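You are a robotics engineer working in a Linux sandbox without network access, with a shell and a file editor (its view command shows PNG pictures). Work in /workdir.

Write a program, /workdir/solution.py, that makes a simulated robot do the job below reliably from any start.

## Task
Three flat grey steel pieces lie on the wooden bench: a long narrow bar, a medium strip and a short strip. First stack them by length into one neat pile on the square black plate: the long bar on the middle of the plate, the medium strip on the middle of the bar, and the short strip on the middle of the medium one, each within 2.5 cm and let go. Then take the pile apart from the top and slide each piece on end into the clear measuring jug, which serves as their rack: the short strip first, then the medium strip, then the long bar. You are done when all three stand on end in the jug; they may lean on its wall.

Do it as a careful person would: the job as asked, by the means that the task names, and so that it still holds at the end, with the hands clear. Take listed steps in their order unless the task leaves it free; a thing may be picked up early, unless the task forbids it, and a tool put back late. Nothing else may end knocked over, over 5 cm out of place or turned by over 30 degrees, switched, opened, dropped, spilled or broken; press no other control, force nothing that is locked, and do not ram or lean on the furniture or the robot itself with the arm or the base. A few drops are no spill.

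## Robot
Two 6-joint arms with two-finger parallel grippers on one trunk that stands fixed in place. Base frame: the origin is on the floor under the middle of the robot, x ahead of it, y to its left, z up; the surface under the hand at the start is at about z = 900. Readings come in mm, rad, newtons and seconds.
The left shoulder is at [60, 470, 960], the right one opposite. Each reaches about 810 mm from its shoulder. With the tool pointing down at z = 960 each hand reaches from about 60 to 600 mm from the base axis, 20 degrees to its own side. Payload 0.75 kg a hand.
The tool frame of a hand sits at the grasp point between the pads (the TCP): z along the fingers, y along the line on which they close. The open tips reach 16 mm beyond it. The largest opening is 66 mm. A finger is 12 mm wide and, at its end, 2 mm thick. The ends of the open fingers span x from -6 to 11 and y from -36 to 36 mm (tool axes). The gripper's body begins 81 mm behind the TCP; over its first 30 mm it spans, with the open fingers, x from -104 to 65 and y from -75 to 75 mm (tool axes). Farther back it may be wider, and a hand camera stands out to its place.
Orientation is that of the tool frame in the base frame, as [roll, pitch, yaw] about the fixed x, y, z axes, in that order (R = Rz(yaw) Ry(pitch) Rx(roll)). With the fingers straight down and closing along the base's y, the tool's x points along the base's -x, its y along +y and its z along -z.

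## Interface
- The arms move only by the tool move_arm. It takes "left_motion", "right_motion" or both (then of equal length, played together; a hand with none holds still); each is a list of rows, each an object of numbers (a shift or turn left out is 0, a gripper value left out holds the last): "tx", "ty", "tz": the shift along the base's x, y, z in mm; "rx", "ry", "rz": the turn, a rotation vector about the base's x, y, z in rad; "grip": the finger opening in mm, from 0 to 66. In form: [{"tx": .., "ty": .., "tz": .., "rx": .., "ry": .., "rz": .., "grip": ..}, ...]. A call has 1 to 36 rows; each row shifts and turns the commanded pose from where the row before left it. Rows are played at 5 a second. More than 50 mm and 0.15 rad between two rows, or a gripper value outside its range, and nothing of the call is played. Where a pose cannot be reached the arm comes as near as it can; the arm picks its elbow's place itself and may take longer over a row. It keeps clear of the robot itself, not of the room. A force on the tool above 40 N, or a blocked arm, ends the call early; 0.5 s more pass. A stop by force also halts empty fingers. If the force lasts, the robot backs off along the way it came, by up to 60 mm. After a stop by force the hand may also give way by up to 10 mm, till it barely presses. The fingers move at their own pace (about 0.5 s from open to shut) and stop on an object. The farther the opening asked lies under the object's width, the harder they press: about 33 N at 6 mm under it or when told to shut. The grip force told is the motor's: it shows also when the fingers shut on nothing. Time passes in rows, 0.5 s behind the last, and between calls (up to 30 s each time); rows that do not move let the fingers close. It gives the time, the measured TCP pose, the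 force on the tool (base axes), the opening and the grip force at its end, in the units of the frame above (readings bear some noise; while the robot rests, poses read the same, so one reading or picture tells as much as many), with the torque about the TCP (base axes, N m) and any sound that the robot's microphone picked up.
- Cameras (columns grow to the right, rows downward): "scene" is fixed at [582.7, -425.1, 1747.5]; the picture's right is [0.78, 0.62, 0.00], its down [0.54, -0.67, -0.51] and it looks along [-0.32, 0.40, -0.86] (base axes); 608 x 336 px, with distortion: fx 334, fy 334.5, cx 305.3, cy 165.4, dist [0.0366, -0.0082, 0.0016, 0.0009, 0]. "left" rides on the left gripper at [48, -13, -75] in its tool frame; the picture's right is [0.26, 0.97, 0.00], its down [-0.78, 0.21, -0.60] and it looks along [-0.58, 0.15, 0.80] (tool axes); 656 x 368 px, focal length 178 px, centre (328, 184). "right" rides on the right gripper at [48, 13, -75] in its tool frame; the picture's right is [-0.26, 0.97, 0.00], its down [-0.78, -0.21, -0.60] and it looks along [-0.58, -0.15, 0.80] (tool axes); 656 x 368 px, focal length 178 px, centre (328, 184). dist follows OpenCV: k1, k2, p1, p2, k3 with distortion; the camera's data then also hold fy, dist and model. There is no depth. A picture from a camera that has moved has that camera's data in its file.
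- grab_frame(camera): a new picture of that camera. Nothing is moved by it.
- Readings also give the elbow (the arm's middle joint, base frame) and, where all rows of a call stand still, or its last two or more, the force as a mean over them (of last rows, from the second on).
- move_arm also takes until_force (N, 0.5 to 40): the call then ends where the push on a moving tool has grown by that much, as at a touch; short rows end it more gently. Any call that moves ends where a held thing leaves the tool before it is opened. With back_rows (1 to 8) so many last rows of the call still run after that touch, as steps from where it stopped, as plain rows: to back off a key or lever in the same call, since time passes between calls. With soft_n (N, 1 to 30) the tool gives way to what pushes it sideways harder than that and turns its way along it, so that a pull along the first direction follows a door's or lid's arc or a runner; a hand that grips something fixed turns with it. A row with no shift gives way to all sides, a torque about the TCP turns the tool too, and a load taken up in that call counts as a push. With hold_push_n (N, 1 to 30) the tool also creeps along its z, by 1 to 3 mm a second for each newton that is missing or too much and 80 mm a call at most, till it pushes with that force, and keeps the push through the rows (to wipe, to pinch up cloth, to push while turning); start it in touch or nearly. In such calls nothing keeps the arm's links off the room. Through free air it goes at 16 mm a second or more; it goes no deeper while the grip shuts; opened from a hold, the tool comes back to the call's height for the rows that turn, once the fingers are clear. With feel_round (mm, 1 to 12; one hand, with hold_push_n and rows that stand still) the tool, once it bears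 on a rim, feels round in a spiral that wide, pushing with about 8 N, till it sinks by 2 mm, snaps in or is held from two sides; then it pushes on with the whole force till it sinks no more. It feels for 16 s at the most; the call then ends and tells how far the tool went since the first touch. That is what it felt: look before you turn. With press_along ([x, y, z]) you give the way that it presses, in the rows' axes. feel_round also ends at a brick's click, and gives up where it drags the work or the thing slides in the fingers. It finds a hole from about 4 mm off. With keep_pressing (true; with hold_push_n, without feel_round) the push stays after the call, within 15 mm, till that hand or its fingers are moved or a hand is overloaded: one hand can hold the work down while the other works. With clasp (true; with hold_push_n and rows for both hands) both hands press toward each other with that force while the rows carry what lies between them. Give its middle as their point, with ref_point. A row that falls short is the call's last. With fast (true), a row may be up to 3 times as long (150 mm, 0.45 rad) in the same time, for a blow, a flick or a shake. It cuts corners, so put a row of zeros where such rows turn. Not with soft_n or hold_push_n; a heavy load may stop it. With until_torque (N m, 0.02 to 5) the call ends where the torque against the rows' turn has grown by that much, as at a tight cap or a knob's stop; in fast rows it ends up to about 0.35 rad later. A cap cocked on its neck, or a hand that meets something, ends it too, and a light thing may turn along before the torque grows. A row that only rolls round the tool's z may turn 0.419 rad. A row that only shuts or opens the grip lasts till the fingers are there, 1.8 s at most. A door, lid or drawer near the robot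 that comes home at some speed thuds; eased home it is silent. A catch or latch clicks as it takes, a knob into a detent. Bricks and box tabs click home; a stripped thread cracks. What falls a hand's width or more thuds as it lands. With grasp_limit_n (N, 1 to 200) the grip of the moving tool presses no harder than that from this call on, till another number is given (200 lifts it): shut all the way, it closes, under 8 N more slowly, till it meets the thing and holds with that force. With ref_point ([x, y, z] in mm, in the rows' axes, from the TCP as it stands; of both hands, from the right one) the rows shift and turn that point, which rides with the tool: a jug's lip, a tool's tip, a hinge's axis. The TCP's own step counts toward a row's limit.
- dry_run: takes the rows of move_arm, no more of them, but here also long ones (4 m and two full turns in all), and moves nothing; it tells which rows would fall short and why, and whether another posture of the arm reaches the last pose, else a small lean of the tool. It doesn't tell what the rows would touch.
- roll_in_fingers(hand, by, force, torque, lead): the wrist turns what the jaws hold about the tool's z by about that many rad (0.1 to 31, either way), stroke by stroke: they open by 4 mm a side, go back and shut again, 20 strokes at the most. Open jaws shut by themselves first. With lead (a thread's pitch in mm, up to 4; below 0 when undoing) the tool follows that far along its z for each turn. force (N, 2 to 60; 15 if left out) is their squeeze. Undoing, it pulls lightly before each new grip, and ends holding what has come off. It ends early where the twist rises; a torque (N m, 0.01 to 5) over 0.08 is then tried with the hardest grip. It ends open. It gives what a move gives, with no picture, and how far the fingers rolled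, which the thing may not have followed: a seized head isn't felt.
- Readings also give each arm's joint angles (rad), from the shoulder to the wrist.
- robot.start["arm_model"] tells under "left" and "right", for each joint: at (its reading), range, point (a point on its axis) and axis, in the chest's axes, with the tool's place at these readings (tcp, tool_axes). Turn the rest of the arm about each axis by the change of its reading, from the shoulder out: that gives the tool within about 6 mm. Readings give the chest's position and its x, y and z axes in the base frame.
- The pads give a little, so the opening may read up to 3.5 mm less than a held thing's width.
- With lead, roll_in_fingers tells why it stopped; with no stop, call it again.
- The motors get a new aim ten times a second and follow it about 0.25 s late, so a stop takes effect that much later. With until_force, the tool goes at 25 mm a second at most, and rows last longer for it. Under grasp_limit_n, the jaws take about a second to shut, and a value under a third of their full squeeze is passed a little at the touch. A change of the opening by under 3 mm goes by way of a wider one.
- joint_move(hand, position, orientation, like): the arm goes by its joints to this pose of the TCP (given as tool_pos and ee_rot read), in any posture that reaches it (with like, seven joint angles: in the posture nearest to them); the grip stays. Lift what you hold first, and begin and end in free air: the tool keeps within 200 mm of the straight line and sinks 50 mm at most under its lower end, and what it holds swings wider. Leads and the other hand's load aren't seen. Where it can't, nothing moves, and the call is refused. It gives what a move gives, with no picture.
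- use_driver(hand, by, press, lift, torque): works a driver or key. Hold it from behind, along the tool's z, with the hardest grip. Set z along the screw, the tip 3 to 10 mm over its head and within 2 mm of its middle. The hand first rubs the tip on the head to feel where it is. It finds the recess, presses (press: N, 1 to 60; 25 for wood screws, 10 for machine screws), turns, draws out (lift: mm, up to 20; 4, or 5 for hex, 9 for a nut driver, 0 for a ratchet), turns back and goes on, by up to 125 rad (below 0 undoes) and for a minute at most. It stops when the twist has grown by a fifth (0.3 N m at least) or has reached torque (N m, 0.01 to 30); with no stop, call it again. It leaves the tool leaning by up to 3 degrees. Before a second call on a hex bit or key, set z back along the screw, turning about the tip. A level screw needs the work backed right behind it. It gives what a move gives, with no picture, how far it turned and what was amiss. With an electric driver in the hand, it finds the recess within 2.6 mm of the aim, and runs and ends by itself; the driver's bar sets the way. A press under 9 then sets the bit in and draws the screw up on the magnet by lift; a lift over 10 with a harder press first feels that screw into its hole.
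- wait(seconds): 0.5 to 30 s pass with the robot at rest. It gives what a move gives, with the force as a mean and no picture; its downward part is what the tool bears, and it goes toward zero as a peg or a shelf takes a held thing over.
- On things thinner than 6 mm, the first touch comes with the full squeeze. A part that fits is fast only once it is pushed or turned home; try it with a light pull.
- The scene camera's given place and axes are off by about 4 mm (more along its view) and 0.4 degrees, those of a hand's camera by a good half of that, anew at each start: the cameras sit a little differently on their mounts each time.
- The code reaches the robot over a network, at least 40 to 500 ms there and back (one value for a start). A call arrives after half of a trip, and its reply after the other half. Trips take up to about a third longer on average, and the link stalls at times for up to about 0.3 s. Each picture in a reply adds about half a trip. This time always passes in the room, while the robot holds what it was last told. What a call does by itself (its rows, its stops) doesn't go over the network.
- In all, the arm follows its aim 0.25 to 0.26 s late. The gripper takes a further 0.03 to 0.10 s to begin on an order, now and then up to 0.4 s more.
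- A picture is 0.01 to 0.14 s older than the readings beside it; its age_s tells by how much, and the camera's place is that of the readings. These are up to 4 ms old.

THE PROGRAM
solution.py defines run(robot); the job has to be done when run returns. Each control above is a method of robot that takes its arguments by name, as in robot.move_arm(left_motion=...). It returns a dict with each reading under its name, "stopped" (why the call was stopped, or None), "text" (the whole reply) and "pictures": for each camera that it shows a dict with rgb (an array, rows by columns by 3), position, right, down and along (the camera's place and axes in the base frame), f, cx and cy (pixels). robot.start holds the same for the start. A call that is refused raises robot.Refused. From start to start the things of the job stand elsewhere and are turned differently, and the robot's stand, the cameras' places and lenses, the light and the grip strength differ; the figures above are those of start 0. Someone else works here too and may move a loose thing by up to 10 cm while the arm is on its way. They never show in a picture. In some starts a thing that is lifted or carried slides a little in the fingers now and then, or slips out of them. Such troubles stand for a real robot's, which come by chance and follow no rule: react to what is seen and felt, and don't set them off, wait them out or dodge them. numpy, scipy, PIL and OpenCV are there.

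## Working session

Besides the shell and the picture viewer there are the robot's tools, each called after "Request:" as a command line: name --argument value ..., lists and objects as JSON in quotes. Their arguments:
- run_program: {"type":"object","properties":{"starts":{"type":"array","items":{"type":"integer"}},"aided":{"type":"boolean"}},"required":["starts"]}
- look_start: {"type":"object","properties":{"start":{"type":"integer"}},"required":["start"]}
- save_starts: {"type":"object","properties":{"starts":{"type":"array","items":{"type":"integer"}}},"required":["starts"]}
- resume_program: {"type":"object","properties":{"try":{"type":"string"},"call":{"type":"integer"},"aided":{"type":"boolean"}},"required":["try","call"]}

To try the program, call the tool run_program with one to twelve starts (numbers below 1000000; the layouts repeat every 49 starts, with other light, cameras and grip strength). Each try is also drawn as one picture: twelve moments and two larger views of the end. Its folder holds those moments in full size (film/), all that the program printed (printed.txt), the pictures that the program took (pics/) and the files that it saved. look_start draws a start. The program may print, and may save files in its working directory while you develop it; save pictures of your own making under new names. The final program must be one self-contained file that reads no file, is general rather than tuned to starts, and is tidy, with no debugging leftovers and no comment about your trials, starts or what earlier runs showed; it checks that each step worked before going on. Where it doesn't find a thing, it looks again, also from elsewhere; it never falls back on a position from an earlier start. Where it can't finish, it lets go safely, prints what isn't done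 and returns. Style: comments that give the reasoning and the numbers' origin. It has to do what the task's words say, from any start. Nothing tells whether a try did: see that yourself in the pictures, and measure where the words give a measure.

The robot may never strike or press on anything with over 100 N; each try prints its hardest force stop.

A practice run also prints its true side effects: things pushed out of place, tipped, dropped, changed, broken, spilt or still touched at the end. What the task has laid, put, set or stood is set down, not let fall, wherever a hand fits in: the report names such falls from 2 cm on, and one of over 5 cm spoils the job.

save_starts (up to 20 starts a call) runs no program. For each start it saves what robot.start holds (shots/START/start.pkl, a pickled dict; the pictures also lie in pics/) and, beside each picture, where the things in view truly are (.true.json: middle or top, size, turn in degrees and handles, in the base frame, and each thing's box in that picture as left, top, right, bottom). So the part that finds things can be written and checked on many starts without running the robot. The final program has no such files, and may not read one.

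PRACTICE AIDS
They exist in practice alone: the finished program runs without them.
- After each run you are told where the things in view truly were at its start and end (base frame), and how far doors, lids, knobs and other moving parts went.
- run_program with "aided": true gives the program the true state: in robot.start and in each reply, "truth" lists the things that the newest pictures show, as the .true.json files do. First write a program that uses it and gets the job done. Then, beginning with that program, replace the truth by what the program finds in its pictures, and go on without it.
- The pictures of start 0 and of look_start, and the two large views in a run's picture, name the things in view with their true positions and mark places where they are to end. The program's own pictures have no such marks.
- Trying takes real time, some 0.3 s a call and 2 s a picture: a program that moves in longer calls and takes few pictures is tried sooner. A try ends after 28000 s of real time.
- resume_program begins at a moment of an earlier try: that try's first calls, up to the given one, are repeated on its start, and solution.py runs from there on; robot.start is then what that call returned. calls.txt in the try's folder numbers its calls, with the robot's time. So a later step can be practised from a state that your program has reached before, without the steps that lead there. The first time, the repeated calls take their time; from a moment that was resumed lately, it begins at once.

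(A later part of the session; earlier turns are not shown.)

```bash
cd /workdir; cat src/p2.py
```

```text
# ------------------------------------------------------------------------------------ seeing

# Scores of a search: enough to confirm a thing where it was expected, and to take it to be elsewhere.
LIKELY, SURE = 0.45, 0.7


def sample(image, pixels):
    """The image's values at pixels (..., 2), interpolated."""
    flat = np.asarray(pixels, np.float32).reshape(-1, 2)
    padded = np.zeros((-(-max(len(flat), 1) // 1024) * 1024, 2), np.float32)  # OpenCV wants short rows
    padded[:len(flat)] = flat
    values = cv2.remap(image, padded.reshape(-1, 1024, 2), None, cv2.INTER_LINEAR,
                       borderMode=cv2.BORDER_REPLICATE)
    return values.reshape(len(padded), -1)[:len(flat)].reshape(pixels.shape[:-1] + image.shape[2:])


def tint(rgb):
    return np.log((rgb[..., 0] + 4) / (rgb[..., 2] + 4))


def shade(rgb):
    return np.log(rgb.mean(-1) + 10)


class Picture:
    """One picture, with the hand's pose, opening and load if a hand's camera took it."""

    def __init__(self, source, data, opening=OPEN, held=None):
        self.source, self.opening, self.held = source, opening, held
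        self.told = camera_pose(data)
        self.focal = np.array([data["f"], data.get("fy", data["f"])], float)
        self.centre = np.array([data["cx"], data["cy"]], float)
        self.distortion = data.get("dist")
        self.rgb = cv2.GaussianBlur(np.asarray(data["rgb"], np.float32), (0, 0), 0.6)
        self.wood = 0.0

    def pixels(self, camera, points):
        local = (points - camera[:3, 3]) @ camera[:3, :3]
        # Points behind the camera or far to its side land well outside the picture.
        xy = local[..., :2] / np.maximum(local[..., 2:], 0.02 * length(local)[..., None])
        if self.distortion is not None:
            k1, k2, p1, p2, k3 = self.distortion
            x, y = xy[..., 0], xy[..., 1]
            r2 = np.minimum(x * x + y * y, 1.5)
            gain = 1 + r2 * (k1 + r2 * (k2 + r2 * k3))
            xy = np.stack([x * gain + 2 * p1 * x * y + p2 * (r2 + 2 * x * x),
                           y * gain + 2 * p2 * x * y + p1 * (r2 + 2 * y * y)], -1)
        return xy * self.focal + self.centre

    def blind(self, camera, shapes, margin):
        """1 on the picture's border and within `margin` pixels of the convex shapes, else 0."""
        mask = np.zeros(self.rgb.shape[:2], np.uint8)
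        for points in shapes:
            if ((points - camera[:3, 3]) @ camera[:3, 2]).max() > 0:
                cv2.fillConvexPoly(mask, cv2.convexHull(self.pixels(camera, points).astype(np.int32)), 1)
        mask = cv2.dilate(mask, np.ones((2 * margin + 1,) * 2, np.uint8))
        mask[:2] = mask[-2:] = mask[:, :2] = mask[:, -2:] = 1
        return mask.astype(np.float32)

    def grey(self, rgb):
        """0 for wood, 1 for steel, water and the plate.

        Steel may look anything from dark to white, but its tint stays 0.35 to 0.7 under the wood's,
        whatever the light's colour.
        """
        return np.clip((self.wood - tint(rgb) - 0.14) / 0.2, 0, 1)

    def grey_edge(self, inner, outer):
        """1 where something grey ends, either on wood or on another shade of grey."""
        a, b = self.grey(inner), self.grey(outer)
        return a - b + a * b * 0.8 * np.clip(np.abs(shade(outer) - shade(inner)) / 0.25, 0, 1)

    @staticmethod
    def water_edge(inner, outer):
        """Glass greys the wood a little and water more, so any rise of the tint counts."""
        return np.clip((tint(outer) - tint(inner)) / 0.15, -1, 1)

    @staticmethod
    def black_edge(inner, outer):
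        return np.clip((shade(outer) - shade(inner)) / 0.8, 0, 1) * (inner.mean(-1) < 70)

    @staticmethod
    def any_edge(inner, outer):
        return np.clip(np.hypot(shade(outer) - shade(inner), tint(outer) - tint(inner)) / 0.3, 0, 1)

    def snap(self, pixels, normals, reach, contrast, blind):
        """Find short edges near where they are expected, along their normals.

        `pixels` (n, k, 2) lie along each edge. Returns each edge's offset in pixels, its contrast,
        and whether it is in view.
        """
        offsets = np.arange(-reach - 4, reach + 4.01, 0.5)
        probes = pixels[:, None] + offsets[:, None, None] * normals[:, None, None]
        profile = sample(self.rgb, probes).mean(2)
        hidden = sample(blind, probes).max(2) > 0.2
        rows, near = np.arange(len(pixels))[:, None], slice(8, -8)
        # First by the kind of edge, 1.5 px to either side; of equal ones the nearest wins.
        strength = np.where(hidden[:, 4:-12] | hidden[:, 12:-4], 0,
                            contrast(profile[:, 5:-11], profile[:, 11:-5]))
        smooth = cv2.blur(strength.astype(np.float32), (3, 1))
        best = 8 + np.argmax(smooth - 0.2 * np.abs(offsets[near]) / reach, 1)[:, None]
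        # Then to a part of a pixel, where the colour changes fastest from the one side's to the other's.
        mix = np.stack([profile.mean(-1), 2 * (profile[..., 0] - profile[..., 2])], -1)
        change = mix[rows, best + 5] - mix[rows, best - 5]
        around = best + np.arange(-3, 4)
        slope = ((mix[rows, around + 1] - mix[rows, around - 1]) * change).sum(-1)
        weight = np.maximum(slope - 0.5 * slope.max(1, keepdims=True), 0) + 1e-9
        return ((weight * offsets[around]).sum(1) / weight.sum(1), strength[rows, best - 8][:, 0],
                ~hidden[:, len(offsets) // 2 - 5:len(offsets) // 2 + 6].any(1))


class Outline:
    """Short stretches of a thing's edges, in the thing's own frame."""

    def __init__(self, name, lines, contrast, step):
        """`lines` holds each edge's two ends and a direction out of the thing."""
        self.name, self.contrast = name, contrast
        points, outward, edge = [], [], []
        for index, (a, b, out) in enumerate(lines):
            count = max(1, round(length(b - a) / step))
            shares = np.linspace(0, 1, 4 * count + 4)[2:-2].reshape(count, 4, 1)
            points.append(a + shares * (b - a))
            outward += [out] * count
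            edge += [index] * count
        self.points, self.outward, self.edge = np.concatenate(points), np.array(outward), np.array(edge)

    def seen(self, picture, camera, frame):
        """The stretches' pixels and their outward normals in the picture."""
        points = carry(frame, self.points)
        pixels = picture.pixels(camera, points)
        along = pixels[:, -1] - pixels[:, 0]
        normals = along[:, ::-1] * [-1, 1] / (length(along)[:, None] + 1e-9)
        out = picture.pixels(camera, points[:, 0] + self.outward @ frame[:3, :3].T) - pixels[:, 0]
        return pixels, normals * np.sign((out * normals).sum(1))[:, None]


def rectangle(name, heights):
    """The four edges of a flat thing, far end first, at the given heights in its frame."""
    half = np.array(SIZE[name]) / 2
    lines = []
    for out, z in zip(heading(np.arange(4) * np.pi / 2), heights):
        middle, across = out * half + UP * z, np.cross(UP, out) * half
        lines.append((middle - across, middle + across, out))
    return lines


def jug_radius(z):
    return FOOT_RADIUS + (RIM_RADIUS - FOOT_RADIUS) * (z - BENCH) / (JUG_RIM - BENCH)


def ring(radius, z, count=16):
    return heading(np.arange(count) * 2 * np.pi / count) * radius + UP * z


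def water_outline(eye, count):
    """The silhouette of the jug's water for cameras at `eye` (..., 3) from the jug's axis.

    The glass itself hardly shows. Returns points (..., count, 3) and the directions out of it.
    """
    out = ring(1.0, 0.0, count)
    top, foot = ring(jug_radius(WATER_LEVEL) - 2, WATER_LEVEL, count), ring(FOOT_RADIUS, BENCH + 2, count)
    eye = eye[..., None, :]
    shadow = eye + (top - eye) * (eye[..., 2:] - BENCH) / np.maximum(eye[..., 2:] - WATER_LEVEL, 1)
    return np.where(((shadow - foot) * out).sum(-1, keepdims=True) > 0, top, foot), out


class World:
    """Where the things are and how the cameras and arms err, as one Gaussian estimate."""

    def __init__(self, arms):
        self.arms = arms
        # Standard deviations. An arm errs by offsets of its joints (mostly the wrist's), by a
        # shift as a whole, and by a rest that changes as it moves; its camera sits a little off.
        spreads = {"scene": [5.0] * 3 + [0.007] * 3}
        for side in arms:
            spreads[side, "joints"] = [0.015, 0.012, 0.015, 0.05, 0.04, 0.05]
            spreads[side, "shift"] = [8.0] * 3
            spreads[side, "rest"] = [2.0] * 3 + [0.005] * 3
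            spreads[side, "mount"] = [2.3] * 3 + [0.0045] * 3
        spreads.update({name: [1.0] * 3 for name in THINGS})
        ends = np.cumsum([len(s) for s in spreads.values()])
        self.slot = {key: np.arange(end - len(s), end) for (key, s), end in zip(spreads.items(), ends)}
        self.spread = np.concatenate(list(spreads.values()))
        self.state, self.covariance = np.zeros(len(self.spread)), np.diag(self.spread ** 2)
        self.lying = {}      # known things, each after those it lies on: its height and slopes
        self.readings = {}   # each arm's pose as last read
        self.loads = dict.fromkeys(arms)
        self.looked_from = {}
        self.handle_votes = np.zeros(len(BEARINGS))
        self.jug_content = WATER_LEVEL  # how high what is in the jug reaches

    # -- poses

    def true_pose(self, side, reading, state=None):
        state, arm = self.state if state is None else state, self.arms[side]
        T = arm.tool(arm.joints(reading) + state[self.slot[side, "joints"]])
        return nudged(shifted(T, state[self.slot[side, "shift"]]), state[self.slot[side, "rest"]])

    def joints(self, side, T):
        """The joint readings at which the hand truly is at the poses T."""
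        T = shifted(nudged(T, -self.state[self.slot[side, "rest"]]), -self.state[self.slot[side, "shift"]])
        return self.arms[side].joints(T) - self.state[self.slot[side, "joints"]]

    def camera(self, picture, state=None):
        state, side = self.state if state is None else state, picture.source
        if side == "scene":
            return nudged(picture.told, state[self.slot[side]])
        mount = self.arms[side].mount
        return (self.true_pose(side, picture.told @ np.linalg.inv(mount), state)
                @ nudged(mount, state[self.slot[side, "mount"]]))

    def tool(self, picture, state=None):
        side = picture.source
        return self.true_pose(side, picture.told @ np.linalg.inv(self.arms[side].mount), state)

    def place(self, name):
        """A thing's x, y and yaw."""
        return self.state[self.slot[name]].copy()

    def frame(self, name, state=None):
        x, y, yaw = (self.state if state is None else state)[self.slot[name]]
        if name == JUG:
            return pose(np.eye(3), [x, y, 0])
        return self.lying_frame(name, (x, y, yaw), self.lying[name])

    @staticmethod
    def lying_frame(name, place, rest):
        R = turn(2, place[2]) @ turn(1, -rest[1]) @ turn(0, rest[2])
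        return pose(R, [place[0], place[1], rest[0] + SIZE[name][2] / 2])

    def flat_things(self, but=()):
        return [name for name in self.lying if name != JUG and name not in but]

    def gap(self, name, points):
        """How far points lie outside a flat thing, seen from above; below 0 inside it."""
        x, y, yaw = self.place(name)
        beyond = np.abs((points[..., :2] - [x, y]) @ turn(2, yaw)[:2, :2]) - np.array(SIZE[name][:2]) / 2
        return length(np.maximum(beyond, 0)) + np.minimum(beyond.max(-1), 0)

    def ground(self, points, but=(), margin=0.0):
        """The height of what lies at, or within `margin` of, the points."""
        height = np.full(points.shape[:-1], BENCH)
        for name in self.flat_things(but):
            top = self.lying[name][0] + SIZE[name][2]
            height = np.where(self.gap(name, points) < margin, np.maximum(height, top), height)
        return height

    def height_at(self, name, point):
        """The height of a flat thing's top over a point."""
        frame = self.frame(name)
        return frame[2, 3] + SIZE[name][2] / 2 - (point - frame[:3, 3])[:2] @ frame[:2, 2] / frame[2, 2]

    def resting(self, name, place):
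        """How a flat thing comes to rest there: as low as what lies under it allows."""
        local = body(name, (23, 5, 1), -2.0)
        heights = self.ground(carry(pose(turn(2, place[2]), [*place[:2], 0]), local), [name])
        if name == PLATE or np.ptp(heights) == 0:
            return np.array([BENCH if name == PLATE else heights[0], 0, 0])
        return linprog([1, 0, 0], -np.c_[np.ones(len(local)), local[:, :2]], -heights, bounds=(None, None)).x

    def put(self, name, place, spread=6.0):
        """Forget where a thing was, and take it to be at `place` within `spread`."""
        slot = self.slot[name]
        self.state[slot] = place
        self.covariance[slot] = self.covariance[:, slot] = 0
        self.covariance[slot, slot] = np.square([spread, spread, spread / 100])
        self.lying[name] = None if name == JUG else self.resting(name, place)

    def lose(self, name, point=(0, 0)):
        """Forget where a piece lies. The search for it goes round the point, if one is given."""
        self.put(name, [*point[:2], 0])
        del self.lying[name]

    def lying_on(self, name):
        """The pieces that lie on a flat thing."""
        order = self.flat_things()
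        return [other for other in order if name in order[:order.index(other)] and other != PLATE
                and self.lying[other][0] > self.lying[name][0] + 1
                and self.gap(name, carry(self.frame(other), body(other, (12, 3, 1)))).min() < -2]

    # -- what a picture can show

    def arm_shapes(self, side):
        """Convex shapes that enclose an arm."""
        arm, T = self.arms[side], self.true_pose(side, self.readings[side])
        joints = [arm.shoulder - 60 * UP, arm.elbow(arm.joints(T)), arm.wrist(T)]
        ball = np.concatenate([ring(42, 0, 8), ring(30, 30, 4), ring(30, -30, 4)])
        links = [np.concatenate([a + ball, b + ball]) for a, b in zip(joints, joints[1:])]
        if self.loads[side]:
            links.append(carry(T @ self.loads[side].frame, body(self.loads[side].name)))
        return links + [carry(T, part) for part in (
            block((-30, 30), (-75, 75), (-70, -120)), block((-104, 65), (-28, 28), (-70, -140)),
            block((-45, 45), (-35, 35), (-100, -215)),
            np.concatenate([finger_sections(OPEN, s)[:4].reshape(-1, 3) for s in (-1, 1)]))]

    def blind(self, picture, name, state=None):
        """Where in the picture the robot or other things may hide the named thing."""
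        camera = self.camera(picture, state)
        shapes = [s for side in self.arms if side != picture.source for s in self.arm_shapes(side)]
        if picture.source != "scene":
            tool = self.tool(picture, state)
            for side in (-1, 1):
                sections = carry(tool, finger_sections(picture.opening, side))
                shapes += [np.concatenate(pair) for pair in zip(sections, sections[1:])]
< truncated lines 307-426 >
...e.name)
                    used.append(outline)
                    chosen.append(good)
                    offsets.append(offset)
                    normals.append(normal)
                    groups.append(100 * len(used) + outline.edge * (outline.name != JUG))
            if not used:
                break
            good = np.concatenate(chosen)
            offsets, normals, groups = (np.concatenate(v)[good] for v in (offsets, normals, groups))
            H = np.einsum("ni,nij->nj", normals, self.sensitivity(picture, used, state)[good])
            innovation = offsets + H @ (state - self.state)
            # A stretch is good to half a pixel, and those of one edge share as much again.
            # Those that the fit leaves far off count for less.
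            shared = H @ self.covariance @ H.T + 0.4 ** 2 * (groups[:, None] == groups)
            left = offsets * 0.5
            for _ in range(4):
                inverse = np.linalg.inv(shared + np.diag(0.5 ** 2 * (1 + (left / (0.25 * reach)) ** 2) ** 2))
                gain = self.covariance @ H.T @ inverse
                state = self.state + gain @ innovation
                left = innovation - H @ (state - self.state)
            covariance = self.covariance - gain @ H @ self.covariance
        if used:
            self.state, self.covariance = state, (covariance + covariance.T) / 2
        return confirmed

    def confirms(self, outline, shown, good):
        """Whether enough of a thing's edges were found to rule out that it has been shifted."""
        if outline.name in (JUG, None):
            return good.sum() >= max(0.7 * shown.sum(), 9)
        found = np.bincount(outline.edge, good) > 0.6 * np.bincount(outline.edge, shown)
        if outline.name == PLATE or self.lying_on(outline.name):  # mostly hidden, so a corner has to do
            return found[::2].any() and found[1::2].any() and good.sum() >= 0.8 * shown.sum()
        return found.sum() >= 3

    def feel(self, side, height):
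        """Learn from a touch that the fingertips are at this height, within a millimetre."""
        def tips(state):
            return tip_height(self.true_pose(side, self.readings[side], state))

        H = np.array([tips(self.state + 1e-4 * e) - tips(self.state) for e in np.eye(len(self.state))]) / 1e-4
        gain = self.covariance @ H / (H @ self.covariance @ H + 1.0)
        self.state = self.state + gain * (height - tips(self.state))
        self.covariance = self.covariance - np.outer(gain, H @ self.covariance)

    # -- searching

    def search_flat(self, picture, name, area, height, prefer=None):
        """The best place for a flat thing whose top is at `height`, with its score.

        The picture is warped to a view from above, in which each side of the rectangle is scored
        by the share of it that is an edge. A side that is hidden scores a little, so a whole
        rectangle gets 1, one with a hidden end about 0.7 and one with a wrong end under 0.5.
        """
        camera, middle = self.camera(picture), np.array([area[0] + area[1], area[2] + area[3]]) / 2
        grain = length(camera[:3, 3] - [*middle, height]) / picture.focal[0]
        cell, skip = (2.0, 1) if grain < 1.2 else (2.0, 2) if grain < 2 else (3.0, 3)
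        half = np.array(SIZE[name][:2]) / 2 / cell
        count = int(np.hypot(area[1] - area[0], area[3] - area[2]) / cell + 2 * half[0]) + 8
        steps = (np.arange(count) - (count - 1) / 2) * cell
        points = np.stack(np.meshgrid(steps + middle[0], steps + middle[1], [height]), -1)[:, :, 0]
        pixels = picture.pixels(camera, points)
        rgb, shown = sample(picture.rgb, pixels), sample(self.blind(picture, name), pixels) < 0.2
        allowed = (np.abs(points[..., :2] - middle) <= [(area[1] - area[0]) / 2, (area[3] - area[2]) / 2]).all(-1)
        # Toward the bench's edges and its back, a grey rectangle is likelier to be part of something else.
        remote = np.maximum(np.abs(points[..., 0] - 480) - 190, np.abs(points[..., 1]) - 450)
        bonus = np.where(allowed, -0.15 * np.clip(remote / 40, 0, 1), -9.0)
        for other in self.flat_things([name, *self.lying_on(name)]):
            if name != PLATE and self.lying[other][0] + SIZE[other][2] > height - SIZE[name][2] + 3:
                bonus -= 9 * (self.gap(other, points) < 0)
        if prefer is not None:
            bonus -= 0.1 * np.minimum(length(points[..., :2] - prefer[:2]) / 15, 1)
        plan = np.dstack([picture.grey(rgb), shade(rgb), shown, bonus]).astype(np.float32)

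        def score(yaw):
            warp = cv2.getRotationMatrix2D(((count - 1) / 2,) * 2, float(yaw / DEG), 1)
            grey, light, seen, extra = cv2.split(cv2.warpAffine(plan, warp, (count, count), borderValue=(0, 0, 0, -9)))
            sides, views = [], []
            for axis, reach, span in ((1, half[0], half[1]), (0, half[1], half[0])):
                (a, b), (light_a, light_b), (seen_a, seen_b) = (
                    (np.roll(v, skip, axis), np.roll(v, -skip - 1, axis)) for v in (grey, light, seen))
                both = (seen_a * seen_b > 0.9).astype(np.float32)
                step = a * b * 0.8 * np.minimum(np.abs(light_a - light_b) / 0.25, 1)
                box = (1, int(2 * span) - 2 | 1) if axis else (int(2 * span) - 2 | 1, 1)
                view = cv2.blur(both, box)
                for sign in (1, -1):
                    move = -int(round(sign * reach - 0.5))
                    views.append(np.roll(view, move, axis))
                    sides.append(np.roll(cv2.blur((sign * (a - b) + step) * both, box), move, axis)
                                 + 0.45 * (1 - views[-1]))
            inside = cv2.blur(np.where(seen > 0.9, grey, 0.8), [int(2 * h) - 2 * skip | 1 for h in half])
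            total = 0.125 * sum(sides) + 0.5 * np.minimum.reduce(sides) - (1 - inside) + extra
            row, column = np.unravel_index(np.argmax(total), total.shape)
            xy = middle + turn(2, yaw)[:2, :2] @ [steps[column], steps[row]]
            return float(total[row, column]), (xy[0], xy[1], yaw)

        first = 0 if prefer is None else prefer[2]
        best = max(score(first + a * DEG) for a in range(0, 90 if name == PLATE else 180, 4))
        return max(score(best[1][2] + a * DEG) for a in (-2, -1, 0, 1, 2))

    def search_jug(self, picture, area):
        """The best place for the jug, scored like a flat thing by the outline of its water."""
        camera, blind = self.camera(picture), self.blind(picture, JUG)

        def score(x, y):
            axes = np.stack([x, y, 0 * x], -1)
            taken = self.ground(axes, margin=FOOT_RADIUS - 15) > BENCH
            points, out = water_outline(camera[:3, 3] - axes, 24)
            inner, outer = (picture.pixels(camera, axes[:, None] + points + 5 * s * out) for s in (-1, 1))
            shown = sample(blind, inner) + sample(blind, outer) < 0.2
            inside = sample(picture.rgb, inner)
            edge = picture.water_edge(inside, sample(picture.rgb, outer))
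            # Against a grey background the water has no outline, and wood is no water.
            shown &= picture.grey(sample(picture.rgb, picture.pixels(camera, axes[:, None] + points + 14 * out))) < 0.95
            edge = np.where(shown, edge - (picture.grey(inside) < 0.15), 0.25)
            total = edge.mean(1) - taken
            best = np.argmax(total)
            return float(total[best]), (x[best], y[best], 0.0)

        _, (x, y, _) = score(*grid(np.arange(area[0], area[1], 5), np.arange(area[2], area[3], 5)))
        return score(*grid(x + np.arange(-5, 6), y + np.arange(-5, 6)))

    def vote_handle(self, picture):
        """Add this picture's evidence on the handle: a band that is greyer than both its sides."""
        camera, axis = self.camera(picture), self.frame(JUG)[:3, 3]
        points = axis + heading(BEARINGS)[:, None] * HANDLE[:, :1] + UP * HANDLE[:, 1:2]
        pixels = picture.pixels(camera, points)
        along = np.gradient(pixels, axis=1)
        normals = along[..., ::-1] * [-1, 1] / (length(along)[..., None] + 1e-9)
        # The handle is a flat strap, some 8 mm thick.
        wide = picture.pixels(camera, points + heading(BEARINGS + np.pi / 2)[:, None] * HANDLE[:, 2:]) - pixels
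        scale = picture.focal[0] / length(points - camera[:3, 3])
        reach = (np.abs((wide * normals).sum(-1)) + 7 * scale + 1)[..., None] * normals
        glass = carry(self.frame(JUG), np.concatenate([ring(jug_radius(z), z) for z in (BENCH, JUG_RIM)]))
        blind = np.maximum(self.blind(picture, JUG), picture.blind(camera, [glass], 0))
        probes = np.stack([pixels, pixels - reach, pixels + reach])
        smooth = cv2.GaussianBlur(picture.rgb, (0, 0), 0.8)
        middle, left, right = tint(sample(smooth, probes))
        shown = (sample(blind, probes).max(0) < 0.2) & (np.minimum(left, right) > picture.wood - 0.25)
        # Wood grain alone makes up to 0.02 of tint.
        self.handle_votes += (shown * np.clip((np.minimum(left, right) - middle - 0.02) / 0.04, -0.5, 1.5)).sum(1)

    def handle_bearings(self):
        """Which bearings the handle may have, as far as the pictures tell."""
        return self.handle_votes > self.handle_votes.max() - 5

    def relocate(self, picture, name):
        """Search the picture for a thing: around its place if it has one, else on the whole bench.

        Returns the score and the place.
        """
        def around(place, reach):
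            return place[0] - reach, place[0] + reach, place[1] - reach, place[1] + reach

        known, place = name in self.lying, self.place(name)
        # Someone may have moved it by 10 cm, and one that has slipped may have toppled farther.
        area = around(place, 115 if known else 170) if place.any() else AREA
        if name == JUG:
            return self.search_jug(picture, area)
        if name == PLATE:
            return self.search_flat(picture, name, area, BENCH + SIZE[name][2] / 2, place if known else None)
        tops = {other: self.lying[other][0] + SIZE[other][2] for other in self.flat_things([name])}
        if known:  # it may have been pushed off what it lay on
            level = self.lying[name][0]
            searches = [(area, level)] + [(area, top) for top in (BENCH, *tops.values()) if top < level - 2]
        else:  # or have fallen onto another
            searches = [(area, BENCH)] + [(around(self.place(other), 90), top)
                                          for other, top in tops.items() if place.any()]
        best = (-np.inf,)
        for area, level in searches:
            if best[0] < SURE:
                best = max(best, self.search_flat(picture, name, area, level + SIZE[name][2], place if known else None))
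        return best

    def moved_to(self, name, place):
        """Take note that a thing lies elsewhere; what lay on it is taken to have gone along."""
        old = self.place(name)
        riders = self.lying_on(name)
        turned = wrap(place[2] - old[2], np.pi / 2 if name == PLATE else np.pi)
        for thing in [name] + riders:
            self.lying.pop(thing, None)
        self.put(name, place, 15.0)
        if name == PLATE:
            self.lying = {PLATE: self.lying[PLATE], **self.lying}
        for rider in riders:
            self.put(rider, np.array(place) * [1, 1, 0] + turn(2, turned) @ (self.place(rider) - old * [1, 1, 0]) + UP * turned)
        if name == JUG and length((old - place)[:2]) > 20:
            self.handle_votes[:] = 0

    def study(self, picture, wanted):
        """Learn from a picture, search it for the wanted things, and return those that it shows."""
        self.prepare(picture)
        before, kept = (self.state.copy(), self.covariance.copy()), True
        confirmed = self.refine(picture, self.align(picture))
        # What lies under a piece that has stayed has stayed too.
        seen = {name for name in wanted if confirmed.intersection([name, *self.lying_on(name)])}
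        for name in [name for name in wanted if name not in seen]:
            score, place = self.relocate(picture, name)
            step = self.place(name) - place
            stayed = (name in self.lying and length(step[:2]) < 10
                      and abs(wrap(step[2], np.pi / 2 if name == PLATE else np.pi)) < 5 * DEG)
            if stayed and score > LIKELY:
                seen.add(name)
            elif score > (SURE if name != JUG else LIKELY + 0.1):
                if kept:  # the fit so far has used a wrong place
                    self.state, self.covariance = before
                    kept = False
                self.moved_to(name, place)
                seen.add(name)
        if not kept:
            confirmed = self.refine(picture, self.align(picture))
        if JUG in confirmed and self.handle_bearings().sum() > 5:
            self.vote_handle(picture)
        return seen

    def gauge(self, picture, held, swings):
        """How a piece hangs in the fingers, or None if the picture does not show it."""
        name, picture.held = held.name, None
        camera, blind = np.linalg.inv(self.tool(picture)) @ self.camera(picture), self.blind(picture, None)
        # The hand's camera sees the underside's long edges, and both edges of the end it holds.
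        under, over = (rectangle(name, [z * SIZE[name][2] / 2] * 4) for z in (-1, 1))
        outline = Outline(name, [under[1], under[3], under[2], over[2]], picture.any_edge, 12)
        swing, ahead, above = grid(swings, held.ahead + np.arange(-10, 25, 1.5), np.arange(-7.5, 4, 1.5))
        frames = Held(name, swing, ahead, above).frame
        middles = outline.points.mean(1)
        inner, outer = (picture.pixels(camera, carry(frames, middles + 1.5 * s * outline.outward)) for s in (-1, 1))
        contrast = picture.any_edge(sample(picture.rgb, inner), sample(picture.rgb, outer))
        best = np.argmax(np.where(sample(blind, inner) + sample(blind, outer) < 0.2, contrast, 0.4).sum(1))

        def view(v):
            return outline.seen(picture, camera, nudged(Held(name, *v[:3]).frame, [0, v[3], 0, v[4], 0, v[5]]))

        spread = np.array([0.3, 10, 3, 1, 0.02, 0.02])
        fit = prior = np.array([swing[best], ahead[best], above[best], 0, 0, 0])
        for reach in (4, 3, 2):
            pixels, normals = view(fit)
            offsets, strength, shown = picture.snap(pixels, normals, reach, outline.contrast, blind)
            good = shown & (strength > 0.45) & (outline.edge != 2)
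            goal = pixels.mean(1) + offsets[:, None] * normals
            fit = least_squares(lambda v: np.r_[((view(v)[0].mean(1) - goal) * normals).sum(1)[good] / 0.5, (v - prior) / spread],
                                fit, x_scale=spread, loss="soft_l1").x
        sides = [(good & (outline.edge == k)).sum() for k in (0, 1)]
        return Held(name, *fit[:3]) if min(sides) >= 2 and good.sum() > 0.5 * (shown & (outline.edge != 2)).sum() else None
```

```bash
cd /workdir; sed -n 305,428p src/p2.py
```

```text
                sections = carry(tool, finger_sections(picture.opening, side))
                shapes += [np.concatenate(pair) for pair in zip(sections, sections[1:])]
            if picture.held:
                shapes.append(carry(tool @ picture.held.frame, body(picture.held.name, (12, 2, 2), 2.0)))
        mask = picture.blind(camera, shapes, 4)
        shapes = []
        if name != JUG and JUG in self.lying:
            shapes.append(carry(self.frame(JUG, state), np.concatenate(
                [ring(jug_radius(z), z) for z in (BENCH, self.jug_content)])))
        if name == JUG:
            shapes += [carry(self.frame(other, state), body(other)) for other in self.flat_things()]
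        shapes += [carry(self.frame(other, state), body(other)) for other in self.lying_on(name)]
        return np.maximum(mask, picture.blind(camera, shapes, 1))

    def outline(self, picture, name):
        eye = np.linalg.inv(self.frame(name))[:3] @ self.camera(picture)[:, 3]
        if name == JUG:
            points, out = water_outline(eye, 24)
            tangents = np.cross(UP, out) * 12
            return Outline(name, list(zip(points - tangents, points + tangents, out)), picture.water_edge, 24)
        # A piece's sides mirror the wood, so its top ends the grey; the plate is dark all over.
        top = SIZE[name][2] / 2
        heights = [-top if name == PLATE and (eye - a) @ out > 0 else top
                   for a, _, out in rectangle(name, [top] * 4)]
        return Outline(name, rectangle(name, heights), picture.grey_edge, 20)

    @staticmethod
    def fingertips(picture):
        lines = []
        for side in (-1, 1):
            corners = (FINGERTIP + [0, picture.opening / 2, 0]) * [1, side, 1]
            lines += [(corners[k], corners[k + 1], corners[k:k + 2].mean(0) - corners.mean(0)) for k in (0, 2, 3)]
        return Outline(None, lines, picture.black_edge, 12)

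    def view(self, picture, outline, state):
        frame = self.frame(outline.name, state) if outline.name else self.tool(picture, state)
        return outline.seen(picture, self.camera(picture, state), frame)

    def sensitivity(self, picture, outlines, state):
        """How the stretches' middles move in the picture with each number of the state."""
        def middles(state):
            camera = self.camera(picture, state)
            frames = [self.frame(o.name, state) if o.name else self.tool(picture, state) for o in outlines]
            return picture.pixels(camera, np.concatenate(
                [carry(f, o.points.mean(1)) for f, o in zip(frames, outlines)]))

        sources = [picture.source] + [o.name for o in outlines]
        base = middles(state)
        rates = np.zeros(base.shape + state.shape)
        for key, slot in self.slot.items():
            if key in sources or key[0] in sources:
                for i in slot:
                    rates[..., i] = (middles(state + 1e-4 * (np.arange(len(state)) == i)) - base) / 1e-4
        return rates

    # -- learning from pictures

    def prepare(self, picture):
        """Let the estimate age since the last look, and read the wood's tint off the picture."""
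        side = picture.source
        if side != "scene":
            last = self.looked_from.get(side, picture.told)
            self.looked_from[side] = picture.told
            moved = length(picture.told[:3, 3] - last[:3, 3]) + 200 * length((picture.told - last)[:3, :3].ravel())
            kept, slot = np.exp(-(moved + 5) / 400), self.slot[side, "rest"]
            self.state[slot] *= kept
            self.covariance[slot] *= kept
            self.covariance[:, slot] *= kept
            self.covariance[slot, slot] += (1 - kept ** 2) * self.spread[slot] ** 2
        x, y = grid(np.arange(310, 700, 8), np.arange(-450, 450, 8))
        points = np.stack([x, y, 0 * x + BENCH], -1)
        pixels = picture.pixels(self.camera(picture), points)
        free = (sample(self.blind(picture, None), pixels) < 0.2) & (self.ground(points, margin=10) == BENCH)
        picture.wood = np.percentile(tint(sample(picture.rgb, pixels[free]) if free.sum() > 30 else picture.rgb), 60)

    def align(self, picture):
        """A first guess of the state that brings the known outlines onto the picture's edges.

        It tries a grid over the three ways in which the outlines are least certain to lie.
        """
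        blind = self.blind(picture, None)
        outlines = [self.outline(picture, name) for name in self.lying]
        if not outlines:
            return self.state
        views = [self.view(picture, o, self.state) for o in outlines]
        pixels, normals = np.concatenate([v[0].mean(1) for v in views]), np.concatenate([v[1] for v in views])
        shown = sample(blind, pixels) < 0.2
        if shown.sum() < 6:
            return self.state
        values, vectors = np.linalg.eigh(self.covariance)
        root = vectors * np.sqrt(np.maximum(values, 0))
        rates = self.sensitivity(picture, outlines, self.state)[shown] @ root
        _, sizes, ways = np.linalg.svd(rates.reshape(-1, len(root)) / np.sqrt(shown.sum()), full_matrices=False)
        steps = np.stack(grid(*[np.linspace(-3, 3, 1 + 2 * int(min(s + 0.7, 13))) if s > 0.3 else [0]
                                for s in sizes[:3]]), -1)
        tried = pixels[shown] + np.einsum("nij,kj->kni", rates @ ways[:3].T, steps)
        inner, outer = tried - 2.5 * normals[shown], tried + 2.5 * normals[shown]
        contrast = picture.grey_edge(sample(picture.rgb, inner), sample(picture.rgb, outer))
        contrast = np.where(sample(blind, inner) + sample(blind, outer) < 0.2, contrast, 0.3)
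        best = np.argmax(contrast.sum(1) - 0.3 * (steps ** 2).sum(1))
        return self.state + root @ (steps[best] @ ways[:3])

    def refine(self, picture, state):
        """Fit the estimate to the picture's edges, beginning at `state`.

        Returns the things that the picture shows where they are thought to be.
        """
        outlines = [self.outline(picture, name) for name in self.lying]
        if picture.source != "scene" and picture.opening > OPEN - 3:
            outlines.append(self.fingertips(picture))
        covariance = self.covariance
        for reach in (8, 5, 3, 2):
            used, offsets, normals, groups, chosen, confirmed = [], [], [], [], [], set()
            for outline in outlines:
                pixels, normal = self.view(picture, outline, state)
                blind = self.blind(picture, outline.name, state) if outline.name else picture.blind(None, [], 0)
                offset, strength, shown = picture.snap(pixels, normal, reach, outline.contrast, blind)
                shown &= length(pixels[:, -1] - pixels[:, 0]) > 1.5
                good = shown & (strength > 0.45)
                if good.sum() >= max(shown.sum() / 2, 3):
                    if self.confirms(outline, shown, good):
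                        confirmed.add(outline.name)
                    used.append(outline)
                    chosen.append(good)
```

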